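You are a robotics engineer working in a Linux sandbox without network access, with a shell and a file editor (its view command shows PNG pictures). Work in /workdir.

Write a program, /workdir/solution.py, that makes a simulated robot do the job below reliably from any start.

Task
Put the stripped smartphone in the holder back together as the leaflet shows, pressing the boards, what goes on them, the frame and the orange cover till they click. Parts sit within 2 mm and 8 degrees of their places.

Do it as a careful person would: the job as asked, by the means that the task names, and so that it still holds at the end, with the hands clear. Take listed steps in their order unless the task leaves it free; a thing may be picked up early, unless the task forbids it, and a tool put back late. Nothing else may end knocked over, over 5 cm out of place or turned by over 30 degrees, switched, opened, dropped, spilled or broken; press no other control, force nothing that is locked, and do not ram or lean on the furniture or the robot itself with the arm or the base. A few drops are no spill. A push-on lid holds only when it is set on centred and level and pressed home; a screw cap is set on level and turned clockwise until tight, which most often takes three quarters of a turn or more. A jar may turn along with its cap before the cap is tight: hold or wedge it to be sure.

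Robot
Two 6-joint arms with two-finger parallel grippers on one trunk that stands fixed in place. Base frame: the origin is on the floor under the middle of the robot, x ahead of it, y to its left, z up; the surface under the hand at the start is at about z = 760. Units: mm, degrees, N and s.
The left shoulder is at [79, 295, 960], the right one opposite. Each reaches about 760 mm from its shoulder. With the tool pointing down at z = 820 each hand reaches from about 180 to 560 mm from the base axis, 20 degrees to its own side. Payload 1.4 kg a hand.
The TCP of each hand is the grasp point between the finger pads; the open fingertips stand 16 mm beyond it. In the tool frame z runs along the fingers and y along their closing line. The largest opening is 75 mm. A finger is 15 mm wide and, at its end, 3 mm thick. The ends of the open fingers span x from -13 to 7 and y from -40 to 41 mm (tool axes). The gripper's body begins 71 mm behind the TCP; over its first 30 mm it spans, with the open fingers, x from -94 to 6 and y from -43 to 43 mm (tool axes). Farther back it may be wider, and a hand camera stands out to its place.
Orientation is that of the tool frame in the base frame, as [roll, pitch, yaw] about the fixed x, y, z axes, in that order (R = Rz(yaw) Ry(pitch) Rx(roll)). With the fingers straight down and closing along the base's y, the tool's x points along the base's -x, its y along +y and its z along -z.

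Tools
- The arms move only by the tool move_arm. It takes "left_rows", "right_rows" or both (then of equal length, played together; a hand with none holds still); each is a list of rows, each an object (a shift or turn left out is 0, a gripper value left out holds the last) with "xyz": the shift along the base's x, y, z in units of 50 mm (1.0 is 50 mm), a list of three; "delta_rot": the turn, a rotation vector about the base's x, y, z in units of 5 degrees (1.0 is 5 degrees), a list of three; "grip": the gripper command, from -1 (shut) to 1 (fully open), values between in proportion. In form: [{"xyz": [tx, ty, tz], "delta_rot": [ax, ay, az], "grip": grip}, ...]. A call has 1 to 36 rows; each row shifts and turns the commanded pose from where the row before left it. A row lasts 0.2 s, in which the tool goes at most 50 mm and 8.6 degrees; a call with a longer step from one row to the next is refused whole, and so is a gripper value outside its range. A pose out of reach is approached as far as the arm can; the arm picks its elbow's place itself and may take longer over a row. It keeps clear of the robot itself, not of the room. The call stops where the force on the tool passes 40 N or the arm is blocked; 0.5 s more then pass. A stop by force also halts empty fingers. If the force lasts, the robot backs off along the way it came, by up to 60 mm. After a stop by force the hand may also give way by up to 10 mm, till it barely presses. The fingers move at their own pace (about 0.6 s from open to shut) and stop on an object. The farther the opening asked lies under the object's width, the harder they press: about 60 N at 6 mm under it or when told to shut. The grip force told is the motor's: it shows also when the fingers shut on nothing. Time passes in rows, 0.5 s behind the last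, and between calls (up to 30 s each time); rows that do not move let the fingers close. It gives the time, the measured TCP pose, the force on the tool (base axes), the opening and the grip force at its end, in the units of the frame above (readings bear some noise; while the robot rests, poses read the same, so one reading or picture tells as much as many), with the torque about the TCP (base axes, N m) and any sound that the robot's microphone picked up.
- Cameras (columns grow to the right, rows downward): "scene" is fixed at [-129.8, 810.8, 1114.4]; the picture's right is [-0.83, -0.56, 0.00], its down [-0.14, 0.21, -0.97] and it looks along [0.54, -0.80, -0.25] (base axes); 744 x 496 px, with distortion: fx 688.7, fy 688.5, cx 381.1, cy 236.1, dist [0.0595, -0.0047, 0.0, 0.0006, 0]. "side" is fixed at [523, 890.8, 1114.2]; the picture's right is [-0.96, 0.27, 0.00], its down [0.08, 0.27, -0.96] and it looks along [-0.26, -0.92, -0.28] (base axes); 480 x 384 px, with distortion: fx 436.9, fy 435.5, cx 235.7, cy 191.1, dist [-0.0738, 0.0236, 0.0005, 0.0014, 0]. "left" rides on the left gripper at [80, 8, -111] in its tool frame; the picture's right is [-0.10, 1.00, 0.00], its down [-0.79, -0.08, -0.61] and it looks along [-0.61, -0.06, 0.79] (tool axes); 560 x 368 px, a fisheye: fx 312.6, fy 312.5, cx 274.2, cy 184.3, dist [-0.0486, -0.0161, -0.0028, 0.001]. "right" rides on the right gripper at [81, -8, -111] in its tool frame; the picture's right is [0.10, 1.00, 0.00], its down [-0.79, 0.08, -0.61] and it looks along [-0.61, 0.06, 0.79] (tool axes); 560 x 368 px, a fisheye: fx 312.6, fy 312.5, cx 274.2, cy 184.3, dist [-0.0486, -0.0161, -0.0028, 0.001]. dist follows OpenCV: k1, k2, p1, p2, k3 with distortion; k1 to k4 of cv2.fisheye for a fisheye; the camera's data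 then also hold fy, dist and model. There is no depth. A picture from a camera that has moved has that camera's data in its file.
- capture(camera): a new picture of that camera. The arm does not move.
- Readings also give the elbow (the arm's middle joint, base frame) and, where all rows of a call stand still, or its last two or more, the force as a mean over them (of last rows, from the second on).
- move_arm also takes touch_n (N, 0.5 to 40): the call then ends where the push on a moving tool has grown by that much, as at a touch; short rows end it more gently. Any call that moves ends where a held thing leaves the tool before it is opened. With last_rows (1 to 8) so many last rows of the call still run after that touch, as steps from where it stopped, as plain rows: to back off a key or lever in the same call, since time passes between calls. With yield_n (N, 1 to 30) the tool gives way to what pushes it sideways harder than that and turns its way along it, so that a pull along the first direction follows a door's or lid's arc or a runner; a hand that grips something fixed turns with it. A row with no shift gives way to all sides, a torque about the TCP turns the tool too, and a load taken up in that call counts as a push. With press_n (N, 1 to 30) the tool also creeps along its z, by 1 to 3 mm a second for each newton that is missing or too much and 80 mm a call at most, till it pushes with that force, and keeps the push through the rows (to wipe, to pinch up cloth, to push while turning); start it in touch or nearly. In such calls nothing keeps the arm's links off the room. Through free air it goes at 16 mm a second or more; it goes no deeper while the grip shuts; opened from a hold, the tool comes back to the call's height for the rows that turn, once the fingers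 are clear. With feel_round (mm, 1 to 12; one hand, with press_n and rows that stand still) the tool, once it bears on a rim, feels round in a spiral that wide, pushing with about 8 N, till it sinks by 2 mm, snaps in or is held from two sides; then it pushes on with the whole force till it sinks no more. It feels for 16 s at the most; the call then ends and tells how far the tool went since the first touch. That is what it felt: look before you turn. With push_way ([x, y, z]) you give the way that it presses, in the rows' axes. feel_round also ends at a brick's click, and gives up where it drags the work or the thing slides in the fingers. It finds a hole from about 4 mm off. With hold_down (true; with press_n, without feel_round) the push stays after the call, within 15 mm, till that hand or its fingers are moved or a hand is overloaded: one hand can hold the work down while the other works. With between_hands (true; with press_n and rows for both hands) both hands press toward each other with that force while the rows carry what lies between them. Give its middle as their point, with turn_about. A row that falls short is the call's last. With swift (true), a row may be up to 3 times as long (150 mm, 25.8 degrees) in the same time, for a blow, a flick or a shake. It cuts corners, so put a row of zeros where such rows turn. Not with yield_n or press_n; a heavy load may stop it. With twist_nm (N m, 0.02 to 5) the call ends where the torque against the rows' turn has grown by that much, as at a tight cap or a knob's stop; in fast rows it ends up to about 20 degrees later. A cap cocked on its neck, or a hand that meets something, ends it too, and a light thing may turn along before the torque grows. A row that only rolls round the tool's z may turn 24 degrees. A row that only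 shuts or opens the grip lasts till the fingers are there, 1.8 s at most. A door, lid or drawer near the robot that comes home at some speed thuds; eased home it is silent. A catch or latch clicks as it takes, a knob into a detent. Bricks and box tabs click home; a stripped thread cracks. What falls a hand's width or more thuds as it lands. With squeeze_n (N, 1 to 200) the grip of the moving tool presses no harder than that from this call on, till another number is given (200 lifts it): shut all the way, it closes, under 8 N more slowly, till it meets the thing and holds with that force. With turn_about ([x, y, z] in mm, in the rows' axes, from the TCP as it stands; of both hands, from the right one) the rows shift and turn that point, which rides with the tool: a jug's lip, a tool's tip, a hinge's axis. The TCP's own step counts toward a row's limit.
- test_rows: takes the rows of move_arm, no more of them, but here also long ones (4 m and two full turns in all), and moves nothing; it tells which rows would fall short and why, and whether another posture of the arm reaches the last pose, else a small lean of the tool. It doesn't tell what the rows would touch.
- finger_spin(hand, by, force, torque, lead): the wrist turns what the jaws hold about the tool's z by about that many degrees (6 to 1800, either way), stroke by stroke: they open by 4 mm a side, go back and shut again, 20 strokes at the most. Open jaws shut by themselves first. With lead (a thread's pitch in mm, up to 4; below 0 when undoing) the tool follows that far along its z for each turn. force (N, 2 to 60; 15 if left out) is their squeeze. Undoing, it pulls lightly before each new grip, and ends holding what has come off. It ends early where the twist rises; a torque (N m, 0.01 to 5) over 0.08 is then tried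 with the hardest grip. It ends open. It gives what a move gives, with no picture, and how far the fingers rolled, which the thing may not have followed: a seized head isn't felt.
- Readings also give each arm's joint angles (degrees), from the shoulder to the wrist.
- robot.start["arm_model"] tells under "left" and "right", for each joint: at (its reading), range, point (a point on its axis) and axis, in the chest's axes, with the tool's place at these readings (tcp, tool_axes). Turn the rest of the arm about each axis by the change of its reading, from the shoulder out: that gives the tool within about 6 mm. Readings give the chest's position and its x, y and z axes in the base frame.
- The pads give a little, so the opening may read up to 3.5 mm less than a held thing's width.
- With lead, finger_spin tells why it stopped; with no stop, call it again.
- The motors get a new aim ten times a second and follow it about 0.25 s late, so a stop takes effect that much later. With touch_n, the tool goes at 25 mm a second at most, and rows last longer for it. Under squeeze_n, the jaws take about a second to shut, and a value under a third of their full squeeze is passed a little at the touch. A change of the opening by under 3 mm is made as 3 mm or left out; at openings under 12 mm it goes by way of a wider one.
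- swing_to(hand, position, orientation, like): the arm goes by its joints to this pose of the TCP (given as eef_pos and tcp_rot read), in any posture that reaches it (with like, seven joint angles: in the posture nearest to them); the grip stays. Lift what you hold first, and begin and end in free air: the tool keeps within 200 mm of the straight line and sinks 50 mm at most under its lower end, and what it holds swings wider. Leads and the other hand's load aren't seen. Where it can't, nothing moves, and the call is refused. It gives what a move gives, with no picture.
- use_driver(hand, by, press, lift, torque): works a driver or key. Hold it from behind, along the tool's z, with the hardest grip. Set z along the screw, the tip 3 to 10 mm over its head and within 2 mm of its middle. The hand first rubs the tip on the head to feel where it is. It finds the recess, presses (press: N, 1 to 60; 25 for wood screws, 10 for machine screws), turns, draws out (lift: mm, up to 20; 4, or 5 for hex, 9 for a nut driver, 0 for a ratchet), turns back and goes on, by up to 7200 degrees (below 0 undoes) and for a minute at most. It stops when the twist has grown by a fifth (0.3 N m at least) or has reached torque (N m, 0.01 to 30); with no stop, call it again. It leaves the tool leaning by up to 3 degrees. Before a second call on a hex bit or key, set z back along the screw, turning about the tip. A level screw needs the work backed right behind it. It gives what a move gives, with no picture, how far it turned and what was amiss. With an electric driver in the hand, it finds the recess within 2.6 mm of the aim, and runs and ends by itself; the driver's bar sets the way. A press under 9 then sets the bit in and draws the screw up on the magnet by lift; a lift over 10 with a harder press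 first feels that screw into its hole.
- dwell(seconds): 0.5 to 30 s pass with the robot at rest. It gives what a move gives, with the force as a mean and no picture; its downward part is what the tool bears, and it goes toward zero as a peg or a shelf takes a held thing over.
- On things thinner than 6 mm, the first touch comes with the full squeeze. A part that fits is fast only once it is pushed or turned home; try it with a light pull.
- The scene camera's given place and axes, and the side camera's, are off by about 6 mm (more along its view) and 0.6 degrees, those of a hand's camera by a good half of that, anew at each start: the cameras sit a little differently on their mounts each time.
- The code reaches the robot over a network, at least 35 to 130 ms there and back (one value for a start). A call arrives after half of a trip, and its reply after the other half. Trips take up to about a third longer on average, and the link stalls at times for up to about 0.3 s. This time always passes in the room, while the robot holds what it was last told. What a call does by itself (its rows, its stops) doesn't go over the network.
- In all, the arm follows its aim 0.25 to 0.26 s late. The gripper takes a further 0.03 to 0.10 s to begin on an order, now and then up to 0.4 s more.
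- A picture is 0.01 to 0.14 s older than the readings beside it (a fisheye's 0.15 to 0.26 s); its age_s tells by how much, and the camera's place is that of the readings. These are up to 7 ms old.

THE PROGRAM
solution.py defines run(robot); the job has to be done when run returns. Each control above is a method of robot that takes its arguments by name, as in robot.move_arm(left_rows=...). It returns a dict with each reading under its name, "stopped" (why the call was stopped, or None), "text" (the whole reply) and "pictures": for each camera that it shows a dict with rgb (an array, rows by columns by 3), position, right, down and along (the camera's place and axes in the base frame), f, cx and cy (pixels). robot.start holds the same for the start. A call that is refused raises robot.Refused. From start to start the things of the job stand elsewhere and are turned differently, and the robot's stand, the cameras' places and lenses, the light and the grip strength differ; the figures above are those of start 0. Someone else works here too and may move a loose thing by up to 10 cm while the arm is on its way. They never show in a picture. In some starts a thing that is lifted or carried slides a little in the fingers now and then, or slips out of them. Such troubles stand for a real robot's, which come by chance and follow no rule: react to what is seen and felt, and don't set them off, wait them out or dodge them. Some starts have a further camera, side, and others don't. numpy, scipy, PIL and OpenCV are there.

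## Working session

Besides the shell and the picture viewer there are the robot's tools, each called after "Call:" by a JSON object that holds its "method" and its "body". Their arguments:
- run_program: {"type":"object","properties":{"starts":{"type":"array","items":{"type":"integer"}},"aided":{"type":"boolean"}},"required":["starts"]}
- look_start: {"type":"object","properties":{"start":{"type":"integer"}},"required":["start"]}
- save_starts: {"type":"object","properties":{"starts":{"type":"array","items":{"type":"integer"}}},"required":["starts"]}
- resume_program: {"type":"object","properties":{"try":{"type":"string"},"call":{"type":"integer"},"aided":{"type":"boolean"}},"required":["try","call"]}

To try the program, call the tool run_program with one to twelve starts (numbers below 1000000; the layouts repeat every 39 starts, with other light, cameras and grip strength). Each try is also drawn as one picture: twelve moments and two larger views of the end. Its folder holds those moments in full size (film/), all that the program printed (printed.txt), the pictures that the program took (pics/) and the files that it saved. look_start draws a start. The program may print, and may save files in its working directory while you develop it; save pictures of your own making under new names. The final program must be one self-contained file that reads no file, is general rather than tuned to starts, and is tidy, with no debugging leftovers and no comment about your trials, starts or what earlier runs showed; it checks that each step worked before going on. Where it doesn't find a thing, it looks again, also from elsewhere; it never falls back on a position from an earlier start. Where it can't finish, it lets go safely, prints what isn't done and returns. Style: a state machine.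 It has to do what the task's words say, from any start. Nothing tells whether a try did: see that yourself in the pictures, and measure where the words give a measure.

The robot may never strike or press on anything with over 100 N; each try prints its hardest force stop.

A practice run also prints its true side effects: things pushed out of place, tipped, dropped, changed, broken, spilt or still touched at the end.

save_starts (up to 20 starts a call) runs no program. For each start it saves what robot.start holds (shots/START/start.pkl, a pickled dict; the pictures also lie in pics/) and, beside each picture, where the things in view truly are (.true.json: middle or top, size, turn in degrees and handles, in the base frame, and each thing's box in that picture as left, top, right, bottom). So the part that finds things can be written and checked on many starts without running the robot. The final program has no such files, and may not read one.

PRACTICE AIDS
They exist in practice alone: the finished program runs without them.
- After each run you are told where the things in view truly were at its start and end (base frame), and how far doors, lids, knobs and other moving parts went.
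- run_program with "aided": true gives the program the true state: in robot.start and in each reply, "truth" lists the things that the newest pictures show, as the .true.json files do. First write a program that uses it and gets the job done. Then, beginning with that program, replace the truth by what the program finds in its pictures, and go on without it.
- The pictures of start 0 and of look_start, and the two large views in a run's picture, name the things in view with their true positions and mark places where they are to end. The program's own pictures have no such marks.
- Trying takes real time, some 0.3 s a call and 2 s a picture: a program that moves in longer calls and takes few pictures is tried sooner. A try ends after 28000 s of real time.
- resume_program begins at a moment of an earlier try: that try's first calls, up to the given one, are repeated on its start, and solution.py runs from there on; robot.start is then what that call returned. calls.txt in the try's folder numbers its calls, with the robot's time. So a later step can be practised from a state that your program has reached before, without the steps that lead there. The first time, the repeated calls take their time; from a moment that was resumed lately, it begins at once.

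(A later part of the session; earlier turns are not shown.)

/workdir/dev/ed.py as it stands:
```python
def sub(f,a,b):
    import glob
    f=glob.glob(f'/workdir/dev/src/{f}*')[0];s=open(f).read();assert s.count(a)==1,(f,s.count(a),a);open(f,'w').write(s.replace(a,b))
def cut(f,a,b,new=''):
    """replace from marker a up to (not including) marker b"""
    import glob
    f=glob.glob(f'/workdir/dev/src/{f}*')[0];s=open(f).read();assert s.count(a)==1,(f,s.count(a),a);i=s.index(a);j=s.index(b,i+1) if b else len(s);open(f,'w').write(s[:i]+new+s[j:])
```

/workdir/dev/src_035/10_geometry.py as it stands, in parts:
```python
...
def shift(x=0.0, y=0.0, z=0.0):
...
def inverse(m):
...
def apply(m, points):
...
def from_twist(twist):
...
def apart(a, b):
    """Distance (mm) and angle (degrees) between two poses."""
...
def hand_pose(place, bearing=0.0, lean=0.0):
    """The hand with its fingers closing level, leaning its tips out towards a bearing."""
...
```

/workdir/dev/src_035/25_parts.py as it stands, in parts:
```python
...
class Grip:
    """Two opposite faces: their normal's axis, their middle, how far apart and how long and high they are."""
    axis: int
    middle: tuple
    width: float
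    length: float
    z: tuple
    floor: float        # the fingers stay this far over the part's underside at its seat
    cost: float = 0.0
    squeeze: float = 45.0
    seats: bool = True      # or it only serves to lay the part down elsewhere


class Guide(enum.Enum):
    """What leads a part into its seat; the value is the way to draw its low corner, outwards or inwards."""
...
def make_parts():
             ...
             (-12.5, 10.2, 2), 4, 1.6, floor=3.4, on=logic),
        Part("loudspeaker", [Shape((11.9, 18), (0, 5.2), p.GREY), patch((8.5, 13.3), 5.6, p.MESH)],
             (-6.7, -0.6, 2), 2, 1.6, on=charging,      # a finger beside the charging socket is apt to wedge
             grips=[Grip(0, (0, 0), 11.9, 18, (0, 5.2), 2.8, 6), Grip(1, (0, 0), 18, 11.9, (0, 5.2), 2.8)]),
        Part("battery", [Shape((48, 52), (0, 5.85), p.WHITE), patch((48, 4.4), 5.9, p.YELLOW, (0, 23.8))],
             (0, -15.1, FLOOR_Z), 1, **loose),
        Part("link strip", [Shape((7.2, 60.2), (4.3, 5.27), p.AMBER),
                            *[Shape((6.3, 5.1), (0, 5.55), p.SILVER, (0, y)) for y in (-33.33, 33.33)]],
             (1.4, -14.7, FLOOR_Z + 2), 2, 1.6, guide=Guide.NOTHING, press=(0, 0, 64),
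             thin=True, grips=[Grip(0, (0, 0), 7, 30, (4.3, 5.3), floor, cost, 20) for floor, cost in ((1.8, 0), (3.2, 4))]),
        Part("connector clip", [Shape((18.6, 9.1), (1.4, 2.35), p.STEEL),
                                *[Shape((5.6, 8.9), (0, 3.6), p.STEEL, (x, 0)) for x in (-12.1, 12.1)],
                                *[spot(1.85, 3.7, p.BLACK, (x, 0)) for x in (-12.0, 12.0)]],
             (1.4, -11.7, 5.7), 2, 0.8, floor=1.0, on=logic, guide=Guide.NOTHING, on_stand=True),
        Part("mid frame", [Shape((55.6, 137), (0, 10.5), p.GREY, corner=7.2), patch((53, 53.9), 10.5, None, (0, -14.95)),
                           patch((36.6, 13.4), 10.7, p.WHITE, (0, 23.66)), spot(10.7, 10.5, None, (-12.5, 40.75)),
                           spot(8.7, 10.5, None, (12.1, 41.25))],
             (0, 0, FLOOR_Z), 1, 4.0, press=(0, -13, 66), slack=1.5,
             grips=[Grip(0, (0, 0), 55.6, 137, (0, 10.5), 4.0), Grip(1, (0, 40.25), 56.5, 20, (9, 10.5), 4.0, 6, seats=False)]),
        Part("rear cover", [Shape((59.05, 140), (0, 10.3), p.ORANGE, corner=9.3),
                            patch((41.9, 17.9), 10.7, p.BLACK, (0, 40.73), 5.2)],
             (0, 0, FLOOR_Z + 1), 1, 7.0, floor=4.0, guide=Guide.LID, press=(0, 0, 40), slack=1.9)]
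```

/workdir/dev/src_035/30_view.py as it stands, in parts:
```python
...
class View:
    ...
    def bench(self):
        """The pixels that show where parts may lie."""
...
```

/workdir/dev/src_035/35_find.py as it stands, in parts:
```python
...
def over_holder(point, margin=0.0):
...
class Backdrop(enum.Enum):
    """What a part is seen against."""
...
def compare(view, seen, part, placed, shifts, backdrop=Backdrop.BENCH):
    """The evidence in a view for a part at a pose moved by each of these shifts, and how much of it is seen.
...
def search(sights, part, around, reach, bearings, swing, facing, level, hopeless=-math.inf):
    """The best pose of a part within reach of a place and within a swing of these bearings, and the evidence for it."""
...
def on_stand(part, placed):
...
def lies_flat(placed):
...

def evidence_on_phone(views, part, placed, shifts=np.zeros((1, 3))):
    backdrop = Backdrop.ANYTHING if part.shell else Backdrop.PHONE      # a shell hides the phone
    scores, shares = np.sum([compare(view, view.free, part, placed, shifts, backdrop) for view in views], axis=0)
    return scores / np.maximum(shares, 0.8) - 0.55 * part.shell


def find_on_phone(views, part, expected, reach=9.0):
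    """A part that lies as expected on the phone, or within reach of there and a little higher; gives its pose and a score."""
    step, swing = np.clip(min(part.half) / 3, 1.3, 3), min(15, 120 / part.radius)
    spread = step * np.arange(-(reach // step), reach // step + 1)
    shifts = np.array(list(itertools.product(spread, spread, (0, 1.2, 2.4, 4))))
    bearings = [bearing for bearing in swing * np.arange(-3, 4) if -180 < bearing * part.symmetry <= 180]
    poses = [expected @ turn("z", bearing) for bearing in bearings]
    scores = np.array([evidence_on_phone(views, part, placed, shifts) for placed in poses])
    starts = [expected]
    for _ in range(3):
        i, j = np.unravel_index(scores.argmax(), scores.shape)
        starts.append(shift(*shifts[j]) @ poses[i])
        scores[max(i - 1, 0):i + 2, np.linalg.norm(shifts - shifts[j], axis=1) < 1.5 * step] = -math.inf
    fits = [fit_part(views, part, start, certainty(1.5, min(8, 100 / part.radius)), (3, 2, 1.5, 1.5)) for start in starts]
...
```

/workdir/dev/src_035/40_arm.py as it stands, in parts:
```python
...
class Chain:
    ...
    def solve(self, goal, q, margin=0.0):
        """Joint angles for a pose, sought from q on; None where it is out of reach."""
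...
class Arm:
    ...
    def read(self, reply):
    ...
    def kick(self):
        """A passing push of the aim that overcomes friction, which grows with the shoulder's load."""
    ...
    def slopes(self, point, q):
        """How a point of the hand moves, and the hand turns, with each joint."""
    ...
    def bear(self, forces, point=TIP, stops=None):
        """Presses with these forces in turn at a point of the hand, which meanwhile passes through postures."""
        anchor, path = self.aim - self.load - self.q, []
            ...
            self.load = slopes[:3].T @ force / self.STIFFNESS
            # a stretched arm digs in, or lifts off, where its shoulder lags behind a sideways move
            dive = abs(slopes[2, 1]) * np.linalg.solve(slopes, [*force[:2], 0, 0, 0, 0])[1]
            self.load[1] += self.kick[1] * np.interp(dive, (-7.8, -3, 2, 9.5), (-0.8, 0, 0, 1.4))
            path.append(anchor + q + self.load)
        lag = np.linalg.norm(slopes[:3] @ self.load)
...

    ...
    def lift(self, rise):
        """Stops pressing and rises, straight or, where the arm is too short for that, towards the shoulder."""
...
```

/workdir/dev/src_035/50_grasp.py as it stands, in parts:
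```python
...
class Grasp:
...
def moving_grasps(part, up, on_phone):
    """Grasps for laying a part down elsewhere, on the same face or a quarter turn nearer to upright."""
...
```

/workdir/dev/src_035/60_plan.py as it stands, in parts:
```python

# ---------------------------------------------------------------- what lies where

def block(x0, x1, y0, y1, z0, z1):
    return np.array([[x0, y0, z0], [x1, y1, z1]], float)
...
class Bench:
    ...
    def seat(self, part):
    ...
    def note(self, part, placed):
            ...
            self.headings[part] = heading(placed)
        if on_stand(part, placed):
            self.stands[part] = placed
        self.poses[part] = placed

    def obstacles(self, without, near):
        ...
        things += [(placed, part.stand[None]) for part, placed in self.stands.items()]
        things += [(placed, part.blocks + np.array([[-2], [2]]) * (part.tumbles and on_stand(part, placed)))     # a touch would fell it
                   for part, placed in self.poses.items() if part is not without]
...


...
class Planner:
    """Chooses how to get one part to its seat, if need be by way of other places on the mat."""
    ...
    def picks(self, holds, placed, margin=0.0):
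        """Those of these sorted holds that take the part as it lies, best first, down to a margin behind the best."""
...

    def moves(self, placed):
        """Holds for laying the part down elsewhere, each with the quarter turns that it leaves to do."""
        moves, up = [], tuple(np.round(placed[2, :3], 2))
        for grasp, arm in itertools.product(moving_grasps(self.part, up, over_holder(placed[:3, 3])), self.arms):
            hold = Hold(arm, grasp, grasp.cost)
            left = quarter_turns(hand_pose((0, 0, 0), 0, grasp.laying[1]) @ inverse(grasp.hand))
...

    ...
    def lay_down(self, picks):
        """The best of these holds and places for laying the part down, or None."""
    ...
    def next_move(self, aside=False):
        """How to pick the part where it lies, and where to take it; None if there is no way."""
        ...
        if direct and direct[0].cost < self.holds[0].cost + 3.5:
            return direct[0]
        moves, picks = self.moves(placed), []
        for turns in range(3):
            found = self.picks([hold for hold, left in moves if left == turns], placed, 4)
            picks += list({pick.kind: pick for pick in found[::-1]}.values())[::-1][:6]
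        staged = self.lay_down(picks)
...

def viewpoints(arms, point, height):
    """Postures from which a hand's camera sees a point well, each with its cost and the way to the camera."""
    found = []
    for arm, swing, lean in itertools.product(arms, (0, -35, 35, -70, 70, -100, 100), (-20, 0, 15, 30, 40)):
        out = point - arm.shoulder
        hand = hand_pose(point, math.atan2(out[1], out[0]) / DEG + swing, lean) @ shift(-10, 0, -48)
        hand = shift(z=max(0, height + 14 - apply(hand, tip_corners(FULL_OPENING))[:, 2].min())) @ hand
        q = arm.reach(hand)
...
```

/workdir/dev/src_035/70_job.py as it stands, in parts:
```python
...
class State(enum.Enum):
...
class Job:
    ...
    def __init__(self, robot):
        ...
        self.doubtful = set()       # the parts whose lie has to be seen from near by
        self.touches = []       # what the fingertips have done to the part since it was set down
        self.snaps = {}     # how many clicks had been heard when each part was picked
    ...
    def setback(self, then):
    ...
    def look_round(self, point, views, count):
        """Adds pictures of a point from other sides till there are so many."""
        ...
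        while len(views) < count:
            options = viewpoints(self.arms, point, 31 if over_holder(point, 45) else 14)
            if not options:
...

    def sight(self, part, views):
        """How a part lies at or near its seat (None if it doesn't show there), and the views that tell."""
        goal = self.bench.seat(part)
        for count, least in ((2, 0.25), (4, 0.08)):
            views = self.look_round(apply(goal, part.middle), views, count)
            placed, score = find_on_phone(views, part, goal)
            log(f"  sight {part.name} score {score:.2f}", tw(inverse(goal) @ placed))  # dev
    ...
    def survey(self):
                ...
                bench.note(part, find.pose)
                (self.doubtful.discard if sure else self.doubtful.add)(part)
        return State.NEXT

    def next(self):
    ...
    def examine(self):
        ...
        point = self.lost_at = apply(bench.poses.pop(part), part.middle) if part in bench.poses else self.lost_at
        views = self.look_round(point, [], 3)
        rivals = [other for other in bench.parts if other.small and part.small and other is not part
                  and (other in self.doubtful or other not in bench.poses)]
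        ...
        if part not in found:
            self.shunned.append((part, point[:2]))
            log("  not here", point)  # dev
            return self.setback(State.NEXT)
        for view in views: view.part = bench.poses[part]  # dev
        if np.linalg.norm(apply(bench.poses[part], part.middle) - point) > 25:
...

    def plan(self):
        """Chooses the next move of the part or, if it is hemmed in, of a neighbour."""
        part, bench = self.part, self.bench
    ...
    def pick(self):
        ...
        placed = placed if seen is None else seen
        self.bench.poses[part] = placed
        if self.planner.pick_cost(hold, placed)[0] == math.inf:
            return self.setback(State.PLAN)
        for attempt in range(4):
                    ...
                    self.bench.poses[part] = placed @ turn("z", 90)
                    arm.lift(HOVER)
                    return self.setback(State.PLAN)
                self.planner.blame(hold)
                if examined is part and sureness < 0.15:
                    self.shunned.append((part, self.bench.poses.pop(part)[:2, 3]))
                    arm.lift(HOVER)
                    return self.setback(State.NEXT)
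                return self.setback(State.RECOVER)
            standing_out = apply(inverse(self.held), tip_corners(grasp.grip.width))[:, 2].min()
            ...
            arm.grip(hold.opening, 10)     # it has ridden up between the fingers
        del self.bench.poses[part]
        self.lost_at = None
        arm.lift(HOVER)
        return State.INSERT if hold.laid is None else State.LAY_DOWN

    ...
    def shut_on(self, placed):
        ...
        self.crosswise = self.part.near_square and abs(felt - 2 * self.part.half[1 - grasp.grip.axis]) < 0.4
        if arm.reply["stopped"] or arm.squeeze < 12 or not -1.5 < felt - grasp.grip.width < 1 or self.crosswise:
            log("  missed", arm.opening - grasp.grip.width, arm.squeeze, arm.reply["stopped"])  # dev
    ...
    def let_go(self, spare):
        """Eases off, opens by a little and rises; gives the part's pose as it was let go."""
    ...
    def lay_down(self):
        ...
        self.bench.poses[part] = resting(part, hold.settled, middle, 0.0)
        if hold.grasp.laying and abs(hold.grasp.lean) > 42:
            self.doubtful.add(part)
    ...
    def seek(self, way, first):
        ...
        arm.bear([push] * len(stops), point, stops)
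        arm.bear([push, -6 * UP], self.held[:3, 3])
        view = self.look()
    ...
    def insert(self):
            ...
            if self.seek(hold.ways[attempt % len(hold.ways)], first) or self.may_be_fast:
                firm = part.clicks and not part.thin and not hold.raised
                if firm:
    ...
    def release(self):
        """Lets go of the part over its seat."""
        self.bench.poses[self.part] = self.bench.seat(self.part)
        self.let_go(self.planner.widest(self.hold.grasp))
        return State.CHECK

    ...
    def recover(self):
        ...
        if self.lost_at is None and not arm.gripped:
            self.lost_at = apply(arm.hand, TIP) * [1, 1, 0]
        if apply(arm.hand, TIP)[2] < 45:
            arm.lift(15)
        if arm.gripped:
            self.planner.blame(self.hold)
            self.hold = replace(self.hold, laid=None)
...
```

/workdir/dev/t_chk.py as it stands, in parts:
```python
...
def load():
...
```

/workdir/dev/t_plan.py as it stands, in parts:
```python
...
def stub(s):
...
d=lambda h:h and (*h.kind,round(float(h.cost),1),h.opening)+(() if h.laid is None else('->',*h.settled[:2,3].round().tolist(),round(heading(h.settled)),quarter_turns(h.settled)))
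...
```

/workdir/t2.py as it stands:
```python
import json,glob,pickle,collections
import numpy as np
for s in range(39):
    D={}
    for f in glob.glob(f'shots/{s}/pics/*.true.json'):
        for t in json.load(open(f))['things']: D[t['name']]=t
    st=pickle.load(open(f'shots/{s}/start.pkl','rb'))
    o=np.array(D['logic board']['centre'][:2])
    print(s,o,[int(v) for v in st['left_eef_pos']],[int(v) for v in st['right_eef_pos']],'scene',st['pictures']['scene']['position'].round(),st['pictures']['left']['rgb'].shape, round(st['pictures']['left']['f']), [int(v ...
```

```bash
cd /workdir/dev; cat > lvst.py <<'E'
import sys,glob,re,numpy as np,collections
num=lambda s:np.array([float(x) for x in re.findall(r'-?\d+\.?\d*',s)])
R=[]
for pat in sys.argv[1:]:
  for f in sorted(glob.glob(f'/workdir/runs/{pat}/log.txt')):
    part=hold=q=None;way=None
    for l in open(f):
        if l.startswith('== '): part=l.split()[2]
        elif l.startswith('  hold'): hold=eval(re.search(r'\(.*?\)',l).group())
        elif l.startswith('  q '): q=num(l)
        elif l.startswith('  cornered'): v=num(l); way=v[:2]; off=v[2:5]; R.append(dict(f=f[14:26],part=part,hold=hold,q=q,way=way,off=off,lv=None,k='c'))
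        elif l.startswith('  slid'): R.append(dict(f=f[14:26],part=part,hold=hold,q=q,k='s'))
        elif l.startswith('  level'): R[-1]['lv']=num(l)
G=collections.defaultdict(list)
for r in R:
    if r['k']=='c' and r['lv'] is not None and r['part'] not in('rear',):
        cls=('ax%d'%r['hold'][1], 'lean>=3' if abs(r['hold'][3])>=3 else 'lean<3', 'far' if r['q'][2]<50 else 'near', int(r['way'][0]))
        G[cls].append(r)
for k in sorted(G):
    a=np.array([r['lv'][:2]*r['way'] for r in G[k]]);z=np.array([r['lv'][2]-r['off'][2] for r in G[k]])
    print(k,len(a),'out>2.5: %.2f'%np.mean(a.max(1)>2.5),'short<-2: %.2f'%np.mean(a.min(1)<-2),'med',np.median(a,0).round(1),'z',np.median(z).round(2))
print()
for r in R:
    if r['k']=='c' and r['lv'] is not None and (r['lv'][:2]*r['way']).max()>2.5 and r['part']!='rear':
        print(r['f'],r['part'][:6],r['hold'],r['q'][1:4].round(0),r['way'],r['off'].round(1),r['lv'][:3].round(1))
E
python lvst.py '032*' '033*' '035*'
```

```text
('ax0', 'lean<3', 'far', -1) 19 out>2.5: 0.00 short<-2: 0.00 med [ 0.3 -0. ] z 0.35
('ax0', 'lean<3', 'far', 1) 3 out>2.5: 0.00 short<-2: 0.00 med [0.7 0.2] z 1.89
('ax0', 'lean<3', 'near', -1) 63 out>2.5: 0.03 short<-2: 0.00 med [0.6 0.3] z 0.6
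('ax0', 'lean<3', 'near', 1) 74 out>2.5: 0.04 short<-2: 0.00 med [0.7 0.3] z 0.54
('ax0', 'lean>=3', 'far', -1) 26 out>2.5: 0.15 short<-2: 0.00 med [0.4 0.1] z 0.72
('ax0', 'lean>=3', 'far', 1) 3 out>2.5: 0.00 short<-2: 0.00 med [0.5 0.1] z 2.39
('ax0', 'lean>=3', 'near', -1) 18 out>2.5: 0.00 short<-2: 0.06 med [0.4 0.3] z 0.77
('ax0', 'lean>=3', 'near', 1) 6 out>2.5: 0.00 short<-2: 0.00 med [0.7 0. ] z 0.43
('ax1', 'lean<3', 'far', -1) 35 out>2.5: 0.03 short<-2: 0.00 med [-0.  0.] z 0.4
('ax1', 'lean<3', 'near', -1) 42 out>2.5: 0.00 short<-2: 0.00 med [-0.2 -0.1] z 0.68
('ax1', 'lean<3', 'near', 1) 41 out>2.5: 0.00 short<-2: 0.00 med [0.8 0.2] z 0.66
('ax1', 'lean>=3', 'far', -1) 41 out>2.5: 0.39 short<-2: 0.02 med [0.2 0.6] z 0.1
('ax1', 'lean>=3', 'near', -1) 111 out>2.5: 0.24 short<-2: 0.04 med [-0.   0.2] z 0.33
('ax1', 'lean>=3', 'near', 1) 35 out>2.5: 0.14 short<-2: 0.00 med [1.5 0.2] z 0.56

032_start197 earpie ('right', 1, 0, 3) [53. 66. 40.] [-1. -1.] [-1.4  0.5  0.5] [ -3.1 -10.7   0.6]
032_start200 headph ('left', 1, 0, 3) [60. 55. 38.] [-1.  1.] [3.1 1.3 0.9] [-2.6  6.1  1.4]
032_start200 earpie ('left', 1, 0, 4) [48. 78. 18.] [1. 1.] [2.8 0.5 0. ] [2.9 0.6 0.5]
032_start200 earpie ('left', 1, 0, 4) [48. 78. 18.] [ 1. -1.] [ 3.  -0.  -0.2] [ 3.  -0.2  0.6]
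032_start200 vibrat ('right', 1, 0, 3) [58. 58. 37.] [-1.  1.] [ 1.7 -1.2  1. ] [-8.6  8.1  0.8]
032_start200 sim ('left', 1, 0, 4) [56. 64. 26.] [-1. -1.] [ 1.8 -0.9 -0.8] [-5.7 -3.  -0.5]
032_start200 mid ('left', 0, 90, -3) [69. 43. 56.] [-1.  1.] [2.  1.5 0.2] [-2.5  2.5  5.1]
033_start209 batter ('right', 0, 90, 0) [42. 83. 51.] [ 1. -1.] [2.2 1.  0.6] [ 4.1 -1.1  1.4]
033_start209 batter ('right', 0, 90, -2) [54. 67. 67.] [ 1. -1.] [ 1.2  1.4 -0.3] [ 4.8 -0.9 -0.2]
033_start209 batter ('right', 0, -90, -2) [ 30. 109.  32.] [ 1. -1.] [ 0.8  0.6 -0.4] [ 5.  -1.8 -0. ]
033_start209 batter ('right', 0, -90, -2) [ 30. 109.  32.] [-1. -1.] [ 0.2  1.5 -0.5] [-3.4  0.9  0. ]
033_start215 earpie ('left', 1, 0, 4) [37. 98. 12.] [1. 1.] [ 3.3 -0.2 -1. ] [ 3.1  0.1 -0.5]
033_start217 wide ('right', 1, 0, 4) [66. 43. 39.] [-1. -1.] [3.9 1.3 0.2] [-8.8 -5.  -0.2]
033_start224 headph ('left', 0, 90, 0) [57. 56. 65.] [-1.  1.] [ 1.5 -1.4 -1.3] [-5.3 11.9 -0. ]
033_start225 sim ('left', 1, 0, 4) [55. 66. 21.] [1. 1.] [ 2.  -0.5 -0.2] [ 2.5 -0.1  0.4]
033_start225 wide ('left', 1, 0, 4) [53. 71. 19.] [-1.  1.] [0.6 1.5 2.5] [-3.2  3.7  5.2]
033_start225 wide ('left', 1, 0, 3) [59. 54. 37.] [-1.  1.] [0.5 1.2 2.7] [-7.2  4.6  3.3]
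033_start225 wide ('left', 1, 0, 4) [52. 71. 19.] [-1. -1.] [ 1.5 -0.8  2.6] [-5.8 -8.5  2.6]
033_start225 main ('left', 1, 0, 3) [54. 63. 32.] [-1. -1.] [ 1.3  1.4 -0.6] [-12.8  -9.5  -3.8]
033_start225 main ('left', 1, 0, 3) [54. 63. 32.] [-1.  1.] [ 3.1 -0.  -2.6] [-10.5   8.4  -2. ]
033_start225 main ('left', 1, 0, 4) [47. 79. 16.] [-1.  1.] [ 2.7  2.1 -0.8] [-5.1  4.7  1.7]
033_start225 main ('left', 1, 0, 2) [70. 32. 58.] [-1.  1.] [ 2.3  0.2 -1.5] [-4.   4.2  0.5]
033_start225 main ('left', 1, 0, 3) [53. 65. 32.] [-1.  1.] [ 0.7 -0.2 -2.4] [-9.2  8.6 -0.4]
033_start225 main ('left', 1, 0, 3) [53. 65. 32.] [-1. -1.] [ 1.6  0.4 -0.2] [-3.6 -2.2  0.1]
033_start225 main ('left', 1, 0, 3) [53. 65. 32.] [-1.  1.] [-1.6  0.1 -2.7] [-8.8  8.4  0.8]
033_start225 main ('left', 0, 90, -3) [84. 14. 79.] [-1.  1.] [ 1.3 -0.3 -1.2] [ 0.2  4.8 -0.8]
033_start225 main ('left', 1, 0, 4) [48. 79. 15.] [-1.  1.] [ 0.5  1.2 -2.4] [-4.5  5.7 -0.6]
033_start226 headph ('left', 1, 0, 4) [59. 59. 26.] [-1.  1.] [ 2.4 -0.4  0.9] [-2.8 -0.5  1.4]
033_start226 earpie ('left', 1, 0, 4) [54. 68. 22.] [-1.  1.] [1.2 0.4 2. ] [-3.   0.1  1.5]
033_start226 sim ('left', 1, 0, 4) [62. 52. 30.] [-1. -1.] [ 1.1 -1.4 -0. ] [-7.4 -6.4 -0. ]
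033_start228 sim ('left', 1, 0, 4) [55. 65. 23.] [-1. -1.] [ 0.5 -1.6  0.2] [-6.7 -5.6  0. ]
033_start228 wide ('left', 1, 0, 4) [53. 70. 20.] [-1.  1.] [1.9 0.4 0.3] [-7.4  0.4  0.4]
033_start231 shield ('left', 1, 0, 4) [62. 51. 32.] [-1.  1.] [-1.6 -0.6 -0.1] [-2.1  8.9  1.7]
033_start231 shield ('left', 1, 0, 4) [62. 52. 32.] [-1.  1.] [4.3 2.4 0.4] [-7.9  4.7  0.3]
033_start231 shield ('right', 1, 0, 4) [65. 45. 34.] [-1.  1.] [-1.3  0.6 -0.8] [-4.4  8.7 -2. ]
033_start231 shield ('left', 1, 0, 3) [76. 19. 57.] [-1.  1.] [ 1.7  0.2 -1.7] [-4.7  5.4  0.4]
033_start231 wide ('left', 1, 0, 4) [64. 47. 32.] [-1. -1.] [-2.8  1.9  0.8] [-9.7 -6.7  0.9]
033_start231 wide ('left', 1, 0, 4) [65. 46. 34.] [-1.  1.] [ 1.3  0.7 -0.5] [-2.4  4.9 -1.4]
033_start231 wide ('left', 1, 0, 4) [65. 46. 34.] [-1.  1.] [-1.6 -1.4 -0.5] [-7.8  9.4 -1.4]
033_start231 wide ('left', 1, 0, 4) [65. 46. 34.] [-1.  1.] [3.7 0.1 1.5] [-4.6  7.2 -1.4]
033_start231 wide ('left', 1, 0, 4) [65. 46. 34.] [-1.  1.] [1.5 1.6 0.7] [-0.9  3.4  0.2]
033_start231 wide ('left', 1, 0, 4) [65. 46. 34.] [-1. -1.] [-3.5  0.5 -0.6] [-10.   -4.3   0.2]
033_start231 wide ('left', 1, 0, 4) [65. 46. 34.] [-1. -1.] [1.6 1.7 0.9] [-6.3 -5.7  0.2]
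033_start231 wide ('left', 1, 0, 4) [64. 47. 33.] [-1.  1.] [3.  0.4 2.1] [-2.9  6.3  0.8]
035_start250 vibrat ('right', 1, 0, 3) [55. 61. 33.] [-1. -1.] [ 2.   2.2 -0.6] [-7.1 -5.7 -0.5]
035_start252 sim ('left', 1, 0, 4) [56. 64. 26.] [-1. -1.] [ 1.1 -0.8  0.9] [-5.9 -2.6  1.2]
035_start252 sim ('left', 1, 0, 4) [56. 64. 26.] [-1. -1.] [ 0.3 -1.3  0.4] [-4.4 -2.5  0.7]
035_start252 mid ('left', 0, -90, 4) [66. 39. 55.] [-1.  1.] [1.9 0.8 0.8] [-1.   7.   0.6]
035_start252 mid ('left', 0, -90, 4) [66. 39. 55.] [-1.  1.] [-0.3  2.  -0.5] [ 0.6  5.4 -0.2]
035_start264 vibrat ('left', 1, 0, 4) [69. 38. 37.] [-1.  1.] [0.2 0.3 0.8] [-4.5  4.3  1.3]
035_start265 vibrat ('right', 1, 0, 4) [74. 31. 40.] [-1. -1.] [-0.4 -0.7  1.2] [-10.2  -6.7   0.8]
035_start265 vibrat ('right', 1, 0, 4) [74. 31. 40.] [-1. -1.] [-0.7 -0.1  1.4] [-5.  -7.1  0.8]
035_start265 logic ('left', 1, 0, 3) [59. 53. 39.] [-1. -1.] [-1.1 -1.5 -0.4] [-2.9 -0.3 -0.2]
035_start267 wide ('left', 1, 0, 4) [53. 70. 20.] [-1.  1.] [ 1.2  0.2 -0.2] [-3.1  0.4 -0.4]
035_start267 wide ('left', 1, 0, 4) [53. 70. 20.] [-1. -1.] [ 2.2 -0.7 -0.5] [-7.5 -2.  -1.5]
035_start267 wide ('left', 1, 0, 4) [53. 70. 20.] [1. 1.] [ 2.6 -0.8 -0.8] [ 3.4 -0.2  0.3]
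035_start270 sim ('left', 1, 0, 4) [72. 33. 39.] [-1.  1.] [ 2.1  0.2 -0.5] [-6.1  4.3 -0.4]
035_start270 sim ('left', 1, 0, 4) [72. 33. 39.] [-1. -1.] [ 0.1  1.1 -0.2] [-3.5 -1.6 -0.2]
```

```bash
cd /workdir/dev; cat > /tmp/e1.py <<'E'
import sys; sys.path.insert(0,'/workdir/dev')
from ed import *
# A
cut('35','def evidence_on_phone','def find_on_phone','''def evidence_on_phone(views, part, placed, shifts=np.zeros((1, 3))):
    """How far the views speak for a part on the phone; for a large one, which hides the phone, its looks are enough."""
    evidence = []
    for backdrop, toll in [(Backdrop.PHONE, 0.0)] * (not part.shell) + [(Backdrop.ANYTHING, 0.55)] * (not part.tumbles):
        scores, shares = np.sum([compare(view, view.free, part, placed, shifts, backdrop) for view in views], axis=0)
        evidence.append(scores / np.maximum(shares, 0.8) - toll)
    return np.max(evidence, axis=0)


''')
sub('35','def find_on_phone(views, part, expected, reach=9.0):','def find_on_phone(views, part, expected, reach):')
sub('70','''    def sight(self, part, views):
        """How a part lies at or near its seat (None if it doesn't show there), and the views that tell."""
        goal = self.bench.seat(part)
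        for count, least in ((2, 0.25), (4, 0.08)):
''','''    def sight(self, part, views):
        """How a part lies at or near its seat (None if it doesn't show there), and the views that tell."""
        goal = self.bench.seat(part)
        for count, least, reach in ((2, 0.25, 9), (4, 0.08, 9), (4, -0.05, 21))[:2 + (self.setbacks[part] > 2)]:
''')
sub('70','find_on_phone(views, part, goal)','find_on_phone(views, part, goal, reach)')
sub('70','''        self.touches = []       # what''','''        self.on_phone = set()       # the parts that last left the fingers over the phone
        self.touches = []       # what''')
sub('70','''                (self.doubtful.discard if sure else self.doubtful.add)(part)
        return State.NEXT
''','''                (self.doubtful.discard if sure else self.doubtful.add)(part)
        return State.CHECK if self.part in self.on_phone else State.NEXT
''')
sub('70','''        del self.bench.poses[part]
        self.lost_at = None
''','''        del self.bench.poses[part]
        self.on_phone.discard(part)
        self.lost_at = None
''')
sub('70','''        self.bench.poses[self.part] = self.bench.seat(self.part)
        self.let_go(''','''        self.bench.poses[self.part] = self.bench.seat(self.part)
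        self.on_phone.add(self.part)
        self.let_go(''')
sub('70','''        self.bench.poses[part] = placed
        if not part.clicks and sits_well''','''        self.bench.poses[part] = placed
        self.doubtful.discard(part)
        if not part.clicks and sits_well''')
# F
sub('70','''            self.lost_at = apply(arm.hand, TIP) * [1, 1, 0]
''','''            self.lost_at = apply(arm.hand, TIP) * [1, 1, 0]
            if part and part not in self.bench.poses and over_holder(self.lost_at):
                self.bench.poses[part], self.touches = self.bench.seat(part), []
                self.on_phone.add(part)
''')
sub('70','options = viewpoints(self.arms, point, 31 if over_holder(point, 45) else 14)','options = viewpoints(self.arms, point)')
sub('60','''def viewpoints(arms, point, height):
    """Postures from which a hand's camera sees a point well, each with its cost and the way to the camera."""
    found = []
''','''def viewpoints(arms, point):
    """Postures from which a hand's camera sees a point well, each with its cost and the way to the camera."""
    found, height = [], 45 if over_holder(point, 45) else 28
''')
sub('60','max(0, height + 14 - apply','max(0, height - apply')
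sub('70','''        views = self.look_round(point, [], 3)
        rivals''','''        if not viewpoints(self.arms, point):
            return self.shun(point)
        views = self.look_round(point, [], 3)
        rivals''')
sub('70','''            self.shunned.append((part, point[:2]))
            log("  not here", point)  # dev
            return self.setback(State.NEXT)
''','''            return self.shun(point)
''')
sub('70','''    def plan(self):
''','''    def shun(self, point):
        """Gives up a place where the part only seemed to be."""
        log("  not here", point)  # dev
        self.shunned.append((self.part, point[:2]))
        return self.setback(State.NEXT)

    def plan(self):
''')
sub('70','''                    self.shunned.append((part, self.bench.poses.pop(part)[:2, 3]))
                    arm.lift(HOVER)
                    return self.setback(State.NEXT)
''','''                    arm.lift(HOVER)
                    return self.shun(self.bench.poses.pop(part)[:3, 3])
''')
# B
sub('70','firm = part.clicks and not part.thin and not hold.raised','firm = part.clicks and not part.thin and not hold.raised and math.hypot(*hold.grasp.grip.middle) < 11')
# C, G
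sub('25','''             (1.4, -11.7, 5.7), 2, 0.8, floor=1.0, on=logic, guide=Guide.NOTHING, on_stand=True),''',
'''             (1.4, -11.7, 5.7), 2, 0.8, on=logic, guide=Guide.NOTHING, on_stand=True,
             grips=[Grip(0, (0, 0), 29.8, 8.9, (0, 3.6), 1.0)] + [Grip(1, (x, 0), 8.9, 5.6, (0, 3.6), 0.4, 1) for x in (-12.1, 12.1)]),''')
sub('25','(1.4, -14.7, FLOOR_Z + 2), 2, 1.6, guide','(1.4, -14.7, FLOOR_Z + 2), 2, 2.8, guide')
# D
sub('50','''        if on_stand(part, placed):
            self.stands[part] = placed
''','''        known = self.stands.get(part)
        if on_stand(part, placed) and (known is None or not 3 < apart(known, placed)[0] < 30):      # or it has slid on it
            self.stands[part] = placed
''')
sub('50','* (part.tumbles and on_stand(part, placed)))     # a touch would fell it','* on_stand(part, placed))     # a touch would fell it')
# E
sub('25','''    seats: bool = True      # or it only serves to lay the part down elsewhere
''','''    seats: bool = True      # or it only serves to lay the part down elsewhere
    give: float = 1.5       # how much narrower the part may prove
''')
sub('50','''

# ---------------------------------------------------------------- what lies where''','''

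def lump_grasps(part, placed):
    """Grasps that take a part as it comes, for want of a pair of faces in reach; it will turn in them."""
    corners, grasps = apply(placed, part.corners), []
    for bearing, lean, aside, deeper in itertools.product(range(0, 360, 15), (0, 25), (-6, -3, 0, 3, 6), (-1.5, 1)):
        hand = hand_pose(corners.mean(0), bearing, lean) @ shift(aside, 0, deeper - TIP_Z)
        width = np.ptp(corners @ hand[:3, 1])
        grip = Grip(1, (0, 0), width, 0, (0, 0), 0, seats=False, give=width - part.height + 1.5)
        grasps.append(Grasp(grip, inverse(placed) @ hand, width + abs(aside) / 2 - deeper, bearing, lean, (lean, lean)))
    return grasps


# ---------------------------------------------------------------- what lies where''')
sub('60','''    def moves(self, placed):
        """Holds for laying the part down elsewhere, each with the quarter turns that it leaves to do."""
        moves, up = [], tuple(np.round(placed[2, :3], 2))
        for grasp, arm in itertools.product(moving_grasps(self.part, up, over_holder(placed[:3, 3])), self.arms):
''','''    def moves(self, placed, grasps=None):
        """Holds for laying the part down elsewhere, each with the quarter turns that it leaves to do."""
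        moves, up = [], tuple(np.round(placed[2, :3], 2))
        for grasp, arm in itertools.product(grasps or moving_grasps(self.part, up, over_holder(placed[:3, 3])), self.arms):
''')
sub('60','''            return direct[0]
        return staged
''','''            return direct[0]
        if not staged and self.part.tumbles and not over_holder(placed[:3, 3]):
            staged = self.lay_down(self.picks([hold for hold, _ in self.moves(placed, lump_grasps(self.part, placed))], placed, 2)[:4])
        return staged
''')
sub('70','not -1.5 < felt - grasp.grip.width < 1','not -grasp.grip.give < felt - grasp.grip.width < 1')
sub('70','if hold.grasp.laying and abs(hold.grasp.lean) > 42:','if hold.grasp.laying and abs(hold.grasp.lean) > 42 or not lies_flat(hold.settled) or not hold.grasp.grip.length:')
# H
sub('40','''            # a stretched arm digs in, or lifts off, where its shoulder lags behind a sideways move
            dive = abs(slopes[2, 1]) * np.linalg.solve(slopes, [*force[:2], 0, 0, 0, 0])[1]
            self.load[1] += self.kick[1] * np.interp(dive, (-7.8, -3, 2, 9.5), (-0.8, 0, 0, 1.4))
''','''            if stops:       # a joint that lags on its way down would lift the hand off
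                self.load += self.kick * np.sign(stops[-1] - self.q) * (slopes[2] * (stops[-1] - self.q) < -0.5)
            else:       # a stretched arm digs in, or lifts off, where its shoulder lags behind a sideways move
                dive = abs(slopes[2, 1]) * np.linalg.solve(slopes, [*force[:2], 0, 0, 0, 0])[1]
                self.load[1] += self.kick[1] * np.interp(dive, (-7.8, -3, 2, 9.5), (-0.8, 0, 0, 1.4))
''')
sub('70','arm.bear([push, -6 * UP], self.held[:3, 3])','arm.bear([push / 2 - 3 * UP, -6 * UP], self.held[:3, 3])')
E
python /tmp/e1.py; cat t_plan.py; cat /tmp/t2.py; grep -n "find_on_phone\|viewpoints(" *.py | head
```

```text
from pre import *
from cam import O
def true_pose(part,TR):
    t=[t for n,t in TR.items() if n.endswith(part.name)][0]
    z=6.8 if part.on_stand else t['foot_top_z'][0]-766
    return shift(*t['w'][:2],z)@turn('z',t['yaw']+90),t['tilt']
FLIP=-1 if '-f' in sys.argv else 1
sys.argv=[a for a in sys.argv if a!='-f']
def stub(s):
    st=pickle.load(open(f'/workdir/shots/{s}/start.pkl','rb'))
    arms=[Arm(devrun.Stub(st),n,Counter()) for n in('left','right')]
    for a in arms:a.base=inverse(shift(O[s][0]-15,O[s][1]-135,766))
    b=Bench();TR=truth(s)
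    for p in b.parts:
        q,tilt=true_pose(p,TR)
        if tilt>60: q=resting(p,q@turn('y',FLIP*90 if tilt<130 else 180),q[:2,3],TABLE_Z)
        elif tilt>2: q=resting(p,q,q[:2,3],None)
        b.note(p,q)
    return arms,b
d=lambda h:h and (*h.kind,round(float(h.cost),1),h.opening)+(() if h.laid is None else('->',*h.settled[:2,3].round().tolist(),round(heading(h.settled)),quarter_turns(h.settled)))
if __name__=='__main__':
  for s in map(int,sys.argv[1:]):
    arms,b=stub(s);print('start',s,O[s]);T=time.time()
    for p in b.parts:
        t=time.time();pl=Planner(b,arms,p);out=[]
        for k in range(5):
            h=pl.next_move();out.append(d(h))
            if not h or h.laid is None: break
            b.note(p,h.settled)
        if len(out)>1 or not h or h.cost>3: print(f'  {p.name:18}',len(pl.holds),*out,round(time.time()-t,1))
        b.poses[p]=b.seat(p)
    print('  time',round(time.time()-T))
import sys; sys.path.insert(0,'/workdir/dev')
from t_plan import *
arms,b=stub(14);p=b.parts[1]
print(tw(b.poses[p]),b.poses[p][2,:3])
for t in ([-192.41,166.76,-1.9,-14.99,-37.67,41.63],[-192.41,167.97,-1.9,-17.29,-37.13,47.89],[-192.4,166.46,-1.9,-13.87,-38.06,38.41]):
    q=from_twist(np.array(t)*[1,1,1,DEG,DEG,DEG]);b.poses[p]=q;pl=Planner(b,arms,p)
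    print(q[2,:3],apply(q,p.middle),len(pl.moves(q)),d(pl.next_move()))
    c=Counter()
    for h,left in pl.moves(q):
        hand=q@h.grasp.hand
        if h.arm.clearance(hand,19)<=3: c['clear']+=1
        elif strain(h.arm.joints_for(hand))==math.inf: c['reach']+=1
        elif h.arm.reach(shift(z=HOVER)@hand,19) is None: c['hover']+=1
        else: c['gap']+=1;print(h.kind,gap_to(apply(hand,finger_points(9.1)),b.obstacles(p,q[:3,3])),gap_to(apply(hand,finger_points(13.1)),b.obstacles(p,q[:3,3])))
    print(c)
e1.py:109:            fit, score = find_on_phone(views, part, goal)
e3.py:2:cut('35','''def find_on_phone(''','','''def find_on_phone(views, part, expected, reach=9.0):
e3.py:22:sub('70','''            fit, score = find_on_phone(views, part, goal)
e3.py:27:''','''            placed, score = find_on_phone(views, part, goal)
t_aud.py:8:        f,sc=find_on_phone(V,p,g);o=to_twist(inverse(g)@f.pose);s+=f" | {p.name[:4]} {sc:.2f} {'ok' if sits_well(p,o) else 'so' if sits_well(p,o,1.4) else tw(inverse(g)@f.pose).round(1)}"
t_aud2.py:9:        f,sc=find_on_phone(V,p,g);o=to_twist(inverse(g)@f.pose)
t_chk.py:13:        p=PT[name];g=B.seat(p);f,s=find_on_phone(V,p,g);R.append((name,run[-3:],V[0].n,s,f.share,tw(inverse(g)@f.pose),f.pose,c,e))
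t_neg.py:8:            f,s=find_on_phone(V,p,g);o=tw(inverse(g)@f.pose);R.setdefault(p.name,[]).append((s,np.abs(o[:2]).max(),f.share))
t_shell.py:17:        pl,sc=find_on_phone(two,p,p.seat)
t_shell.py:19:        print(run[-12:],name,[h[1] for h in hits if h[0]==name][:2],'now',round(sc,2),tw(inverse(p.seat)@pl),'other',round(find_on_phone(two,other,other.seat)[1],2))Traceback (most recent call last):
  File "/tmp/e1.py", line 95, in <module>
    sub('50','''        if on_stand(part, placed):
    ~~~^^^^^^^^^^^^^^^^^^^^^^^^^^^^^^^^^^^^^^^^^^^
                self.stands[part] = placed
                ^^^^^^^^^^^^^^^^^^^^^^^^^^
    ...<2 lines>...
                self.stands[part] = placed
                ^^^^^^^^^^^^^^^^^^^^^^^^^^
    ''')
    ^^^^
  File "/workdir/dev/ed.py", line 3, in sub
    f=glob.glob(f'/workdir/dev/src/{f}*')[0];s=open(f).read();assert s.count(a)==1,(f,s.count(a),a);open(f,'w').write(s.replace(a,b))
                                                                     ^^^^^^^^^^^^^
AssertionError: ('/workdir/dev/src/50_grasp.py', 0, '        if on_stand(part, placed):\n            self.stands[part] = placed\n')
```

```bash
cd /workdir/dev; python - <<'E'
s=open('/tmp/e1.py').read()
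s=s[:s.index('# A')]+s[s.index('# D'):]
s=s.replace("sub('50',","sub('60',")
a=s.index("sub('60','''\n\n# -----");b=s.index("sub('60','''    def moves")
blk=s[a:b]
body=blk[blk.index("def lump_grasps"):blk.rindex("\n\n# ------")]
s=s[:a]+"open('/workdir/dev/src/50_grasp.py','a').write('''\n\n"+body+"''')\n"+s[b:]
open('/tmp/e2.py','w').write(s)
E
python /tmp/e2.py; tail -14 src/50_grasp.py; head -5 src/60_plan.py; cat > /tmp/t2.py <<'E'
import sys; sys.path.insert(0,'/workdir/dev')
from t_plan import *
arms,b=stub(14);p=b.parts[1]
for t in ([-192.41,166.76,-1.9,-14.99,-37.67,41.63],[-192.41,167.97,-1.9,-17.29,-37.13,47.89],[-192.4,166.46,-1.9,-13.87,-38.06,38.41]):
    q=from_twist(np.array(t)*[1,1,1,DEG,DEG,DEG]);b.poses[p]=q;pl=Planner(b,arms,p);t0=time.time()
    h=pl.next_move()
    print(q[2,:3],apply(q,p.middle),len(pl.moves(q)),d(h),time.time()-t0)
    if h: print(h.grasp.grip,apply(q@h.grasp.hand,TIP),apply(inverse(h.grasp.hand),p.corners).round(1)[:,[0,2]].tolist(),TIP)
E
python /tmp/t2.py; python t_plan.py 24 30 36
```

```text
                    extra = abs(settled - laid) / 8 + (abs(lean) + abs(laid)) / 50
                    grasps += [replace(g, cost=g.cost + extra, laying=(laid, settled)) for g in found]
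    return sorted(grasps, key=lambda grasp: grasp.cost)


def lump_grasps(part, placed):
    """Grasps that take a part as it comes, for want of a pair of faces in reach; it will turn in them."""
    corners, grasps = apply(placed, part.corners), []
    for bearing, lean, aside, deeper in itertools.product(range(0, 360, 15), (0, 25), (-6, -3, 0, 3, 6), (-1.5, 1)):
        hand = hand_pose(corners.mean(0), bearing, lean) @ shift(aside, 0, deeper - TIP_Z)
        width = np.ptp(corners @ hand[:3, 1])
        grip = Grip(1, (0, 0), width, 0, (0, 0), 0, seats=False, give=width - part.height + 1.5)
        grasps.append(Grasp(grip, inverse(placed) @ hand, width + abs(aside) / 2 - deeper, bearing, lean, (lean, lean)))
    return grasps


# ---------------------------------------------------------------- what lies where

def block(x0, x1, y0, y1, z0, z1):
[ 0.46 -0.44  0.77] [-194.    166.76    0.03] 144 ('left', 1, 30, 0, 12.3, np.float64(22.59681247030022), '->', -109.0, 61.0, 81, 0) 10.17613410949707
Grip(axis=1, middle=(0, 0), width=np.float64(12.596812470300222), length=0, z=(0, 0), floor=0, cost=0.0, squeeze=45.0, seats=False, give=np.float64(9.096812470300222)) [-194.    166.76    1.53] [[2.0, 19.4], [4.7, 15.6], [2.8, 23.4], [5.6, 19.6], [-5.6, 15.2], [-2.8, 11.4], [-4.7, 19.2], [-2.0, 15.4]] [ 0.   0.  15.9]
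[ 0.41 -0.49  0.77] [-194.01  167.97    0.02] 138 ('left', 0, -90, -5, 4.3, np.float64(16.1), '->', -110.0, 60.0, 150, 0) 2.3577263355255127
Grip(axis=0, middle=(0, 0), width=np.float64(9.1), length=np.float64(9.1), z=(0, 5.0), floor=3.0, cost=0.0, squeeze=45.0, seats=True, give=1.5) [-197.64  170.54   -0.39] [[-9.1, 12.6], [-5.4, 9.3], [-2.9, 19.3], [0.7, 16.0], [-9.1, 12.6], [-5.4, 9.3], [-2.9, 19.3], [0.7, 16.0]] [ 0.   0.  15.9]
[ 0.49 -0.41  0.77] [-194.    166.46    0.02] 138 ('left', 1, 0, -5, 4.3, np.float64(16.1), '->', -110.0, 60.0, 60, 0) 2.05472469329834
Grip(axis=1, middle=(0, 0), width=np.float64(9.1), length=np.float64(9.1), z=(0, 5.0), floor=3.0, cost=0.0, squeeze=45.0, seats=True, give=1.5) [-197.63  163.89   -0.4 ] [[-2.9, 19.3], [0.7, 16.0], [-2.9, 19.3], [0.7, 16.0], [-9.1, 12.6], [-5.4, 9.3], [-9.1, 12.6], [-5.4, 9.3]] [ 0.   0.  15.9]
start 24 (475, 225)
  headphone module   82 ('left', 1, 180, -5, -4.7, np.float64(22.9), '->', -150.0, -80.0, 60, 0) ('left', 0, 90, 0, -6.0, np.float64(17.9)) 4.3
  battery            70 ('right', 0, -90, 0, -12.5, np.float64(58.0), '->', -150.0, -100.0, 90, 0) ('left', 0, -90, 0, -6.3, np.float64(58.0)) 3.5
  time 36
start 30 (625, 225)
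  charging board     5 ('right', 1, 0, 4, -0.2, 17, '->', -150.0, -100.0, 0, 0) ('left', 1, 0, 4, -0.8, 17) 1.0
  wide camera        10 ('right', 0, 90, 4, -4.4, np.float64(20.0), '->', -170.0, -100.0, -90, 0) ('left', 1, 0, 3, -1.9, np.float64(20.0)) 1.3
  battery            5 ('right', 0, 90, 3, -3.4, np.float64(58.0), '->', -150.0, -100.0, -90, 0) ('left', 1, 0, 4, -1.5, np.float64(62.0)) 1.2
  link strip         34 ('left', 0, 90, -1, -0.7, 17, '->', -150.0, -100.0, 120, 0) ('left', 0, 90, -3, 2.5, 17) 3.2
  time 12
start 36 (625, 125)
  headphone module   5 ('right', 1, 0, 4, -3.3, np.float64(22.9), '->', -170.0, 60.0, 0, 0) ('left', 1, 0, 4, -0.7, np.float64(22.9)) 0.8
  earpiece           5 ('right', 0, -90, 0, -5.1, np.float64(23.95), '->', -170.0, 60.0, -120, 0) ('left', 1, 0, 4, -0.6, np.float64(16.95)) 1.5
  sim reader         3 ('left', 1, 0, 4, 3.2, np.float64(25.1)) 0.2
  main camera        7 ('left', 0, 90, 4, -1.6, np.float64(21.9), '->', -170.0, 40.0, -90, 0) ('left', 1, 0, 4, -2.1, np.float64(21.9)) 1.1
  battery            3 ('right', 0, 90, 0, -7.0, np.float64(58.0), '->', -130.0, -240.0, -90, 0) ('right', 1, 0, 4, -0.7, np.float64(62.0)) 1.4
  link strip         8 ('right', 0, -90, -3, 5.2, 17) 0.4
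  mid frame          10 ('left', 0, -90, 0, -4.0, 65.6, '->', -110.0, 240.0, 150, 0) ('left', 0, 90, -3, 3.2, 65.6) 2.0
  time 11
```

```bash
cd /workdir/dev; python - <<'E'
from ed import *
sub('50','(0, 25), (-6','(-30, 0, 30), (-6')
sub('50','width + abs(aside) / 2 - deeper,','width + abs(aside) / 3 - 2 * deeper,')
E
python /tmp/t2.py | head -2; grep -h -B6 TROUBLE /workdir/runs/035_start{267,270,234,252,266}/log.txt | grep -v "bench share" | cut -c1-190 | head -70
```

```text
[ 0.46 -0.44  0.77] [-194.    166.76    0.03] 144 ('left', 1, 0, 0, 11.1, np.float64(22.86456893267038), '->', -109.0, 61.0, 81, 0) 10.973794221878052
Grip(axis=1, middle=(0, 0), width=np.float64(12.86456893267038), length=0, z=(0, 0), floor=0, cost=0.0, squeeze=45.0, seats=False, give=np.float64(9.36456893267038)) [-200.    166.76   -0.97] [[-7.5, 16.9], [-4.3, 13.1], [-2.6, 20.9], [0.5, 17.1], [-12.5, 12.7], [-9.4, 8.9], [-7.7, 16.7], [-4.5, 12.9]] [ 0.   0.  15.9]
  off the grasp 10 [ 0.74 -0.17  2.07]
  near share 0.71 like 0.23 [ 0.76  0.23  0.22  1.23 -0.97  1.59]
  off the grasp 10 [ 1.68 -0.3   1.81]
  near share 0.74 like 0.56 [-0.93 -0.17 -0.17 -0.74  1.39 -3.06]
TROUBLE the left hand met something stopped in row 3 (left hand): the force on the tool passed its limit at 40 N (the readings are from after the stop); the commanded pose is now the measure
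--
  hold ('left', 0, -90, 0) -7.5 (0, 0) [-170.    -80.      0.     -0.      0.    150.01]
== PICK headphone module t 150.2 cpu 49
  spot 0.82 [-2.1  -0.92 -0.64  0.    0.    0.  ]
  near share 0.68 like 0.62 [-0.73 -0.23 -0.22 -0.73 -5.39  5.62]
TROUBLE the left hand met something stopped in row 3 (left hand): the force on the tool passed its limit at 40 N (the readings are from after the stop); the commanded pose is now the measure
--
  held share 0.80 like 0.22 [ 0.37 -0.01 -0.14 -0.22  0.03 -0.2 ]
  shut -1.0 out 1.92 1.8
== INSERT link strip t 1717.7 cpu 161
  q [ 17.08  66.4   41.49  49.1   57.02 -74.34]
  held share 0.49 like 0.31 [ 0.13  0.1  -0.27  0.64  0.09 -0.06]
  landed 10 [1.32 0.26 5.05] -> [2.33 2.71 5.83] yaw -0.0
TROUBLE the part slipped out of the fingers None
--
  found mid frame 1.36 0.0 [-84.8  312.     0.     0.     0.    38.01]
  found connector clip 0.98 6.8 [-95.99 -75.54   6.8    0.     0.     0.  ]
  found link strip 0.24 -6.0 [109.76 282.34  -6.     0.     0.   162.01]
== NEXT link strip t 1790.0 cpu 180
== PLAN link strip t 1790.0 cpu 180
== EXAMINE link strip t 1790.0 cpu 180
TROUBLE there is nowhere to look from None
== RECOVER link strip t 1790.0 cpu 180
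== EXAMINE link strip t 1790.0 cpu 180
TROUBLE there is nowhere to look from None
== RECOVER link strip t 1790.0 cpu 180
== EXAMINE link strip t 1790.0 cpu 180
TROUBLE there is nowhere to look from None
== RECOVER link strip t 1790.0 cpu 180
== EXAMINE link strip t 1790.0 cpu 180
TROUBLE there is nowhere to look from None
== RECOVER link strip t 1790.0 cpu 180
== EXAMINE link strip t 1790.0 cpu 180
TROUBLE there is nowhere to look from None
--
== PICK main camera t 1307.6 cpu 135
  spot -0.07 [ 1.47 -1.96 -0.    0.    0.   -6.64]
  near share 0.27 like 0.17 [-0.84 -0.72 -0.    0.   -0.   -1.71]
  near share 0.41 like 0.16 [ 2.92  0.52  0.   -0.   -0.    2.21]
  off the grasp 10 [-0.77 -2.39  2.83]
  near share 0.35 like 0.17 [ 2.23 -0.6   0.    0.    0.   -0.15]
TROUBLE the left arm doesn't reach that far None
--
  near share 0.75 like 0.36 [-0.95  1.21 -0.   -0.   -0.    1.21]
  at grasp 10 [0.13 1.59 0.98 0.88 0.04 0.88] [ -5.81  78.43  27.13  45.52  59.14 -40.01]
  held share 0.57 like 0.32 [ 0.06  0.    1.34 -0.18  0.05  0.01]
  shut -1.1 out -1.15 3.4
  lift short 18.44 22.0
TROUBLE the left arm doesn't reach that far None
```

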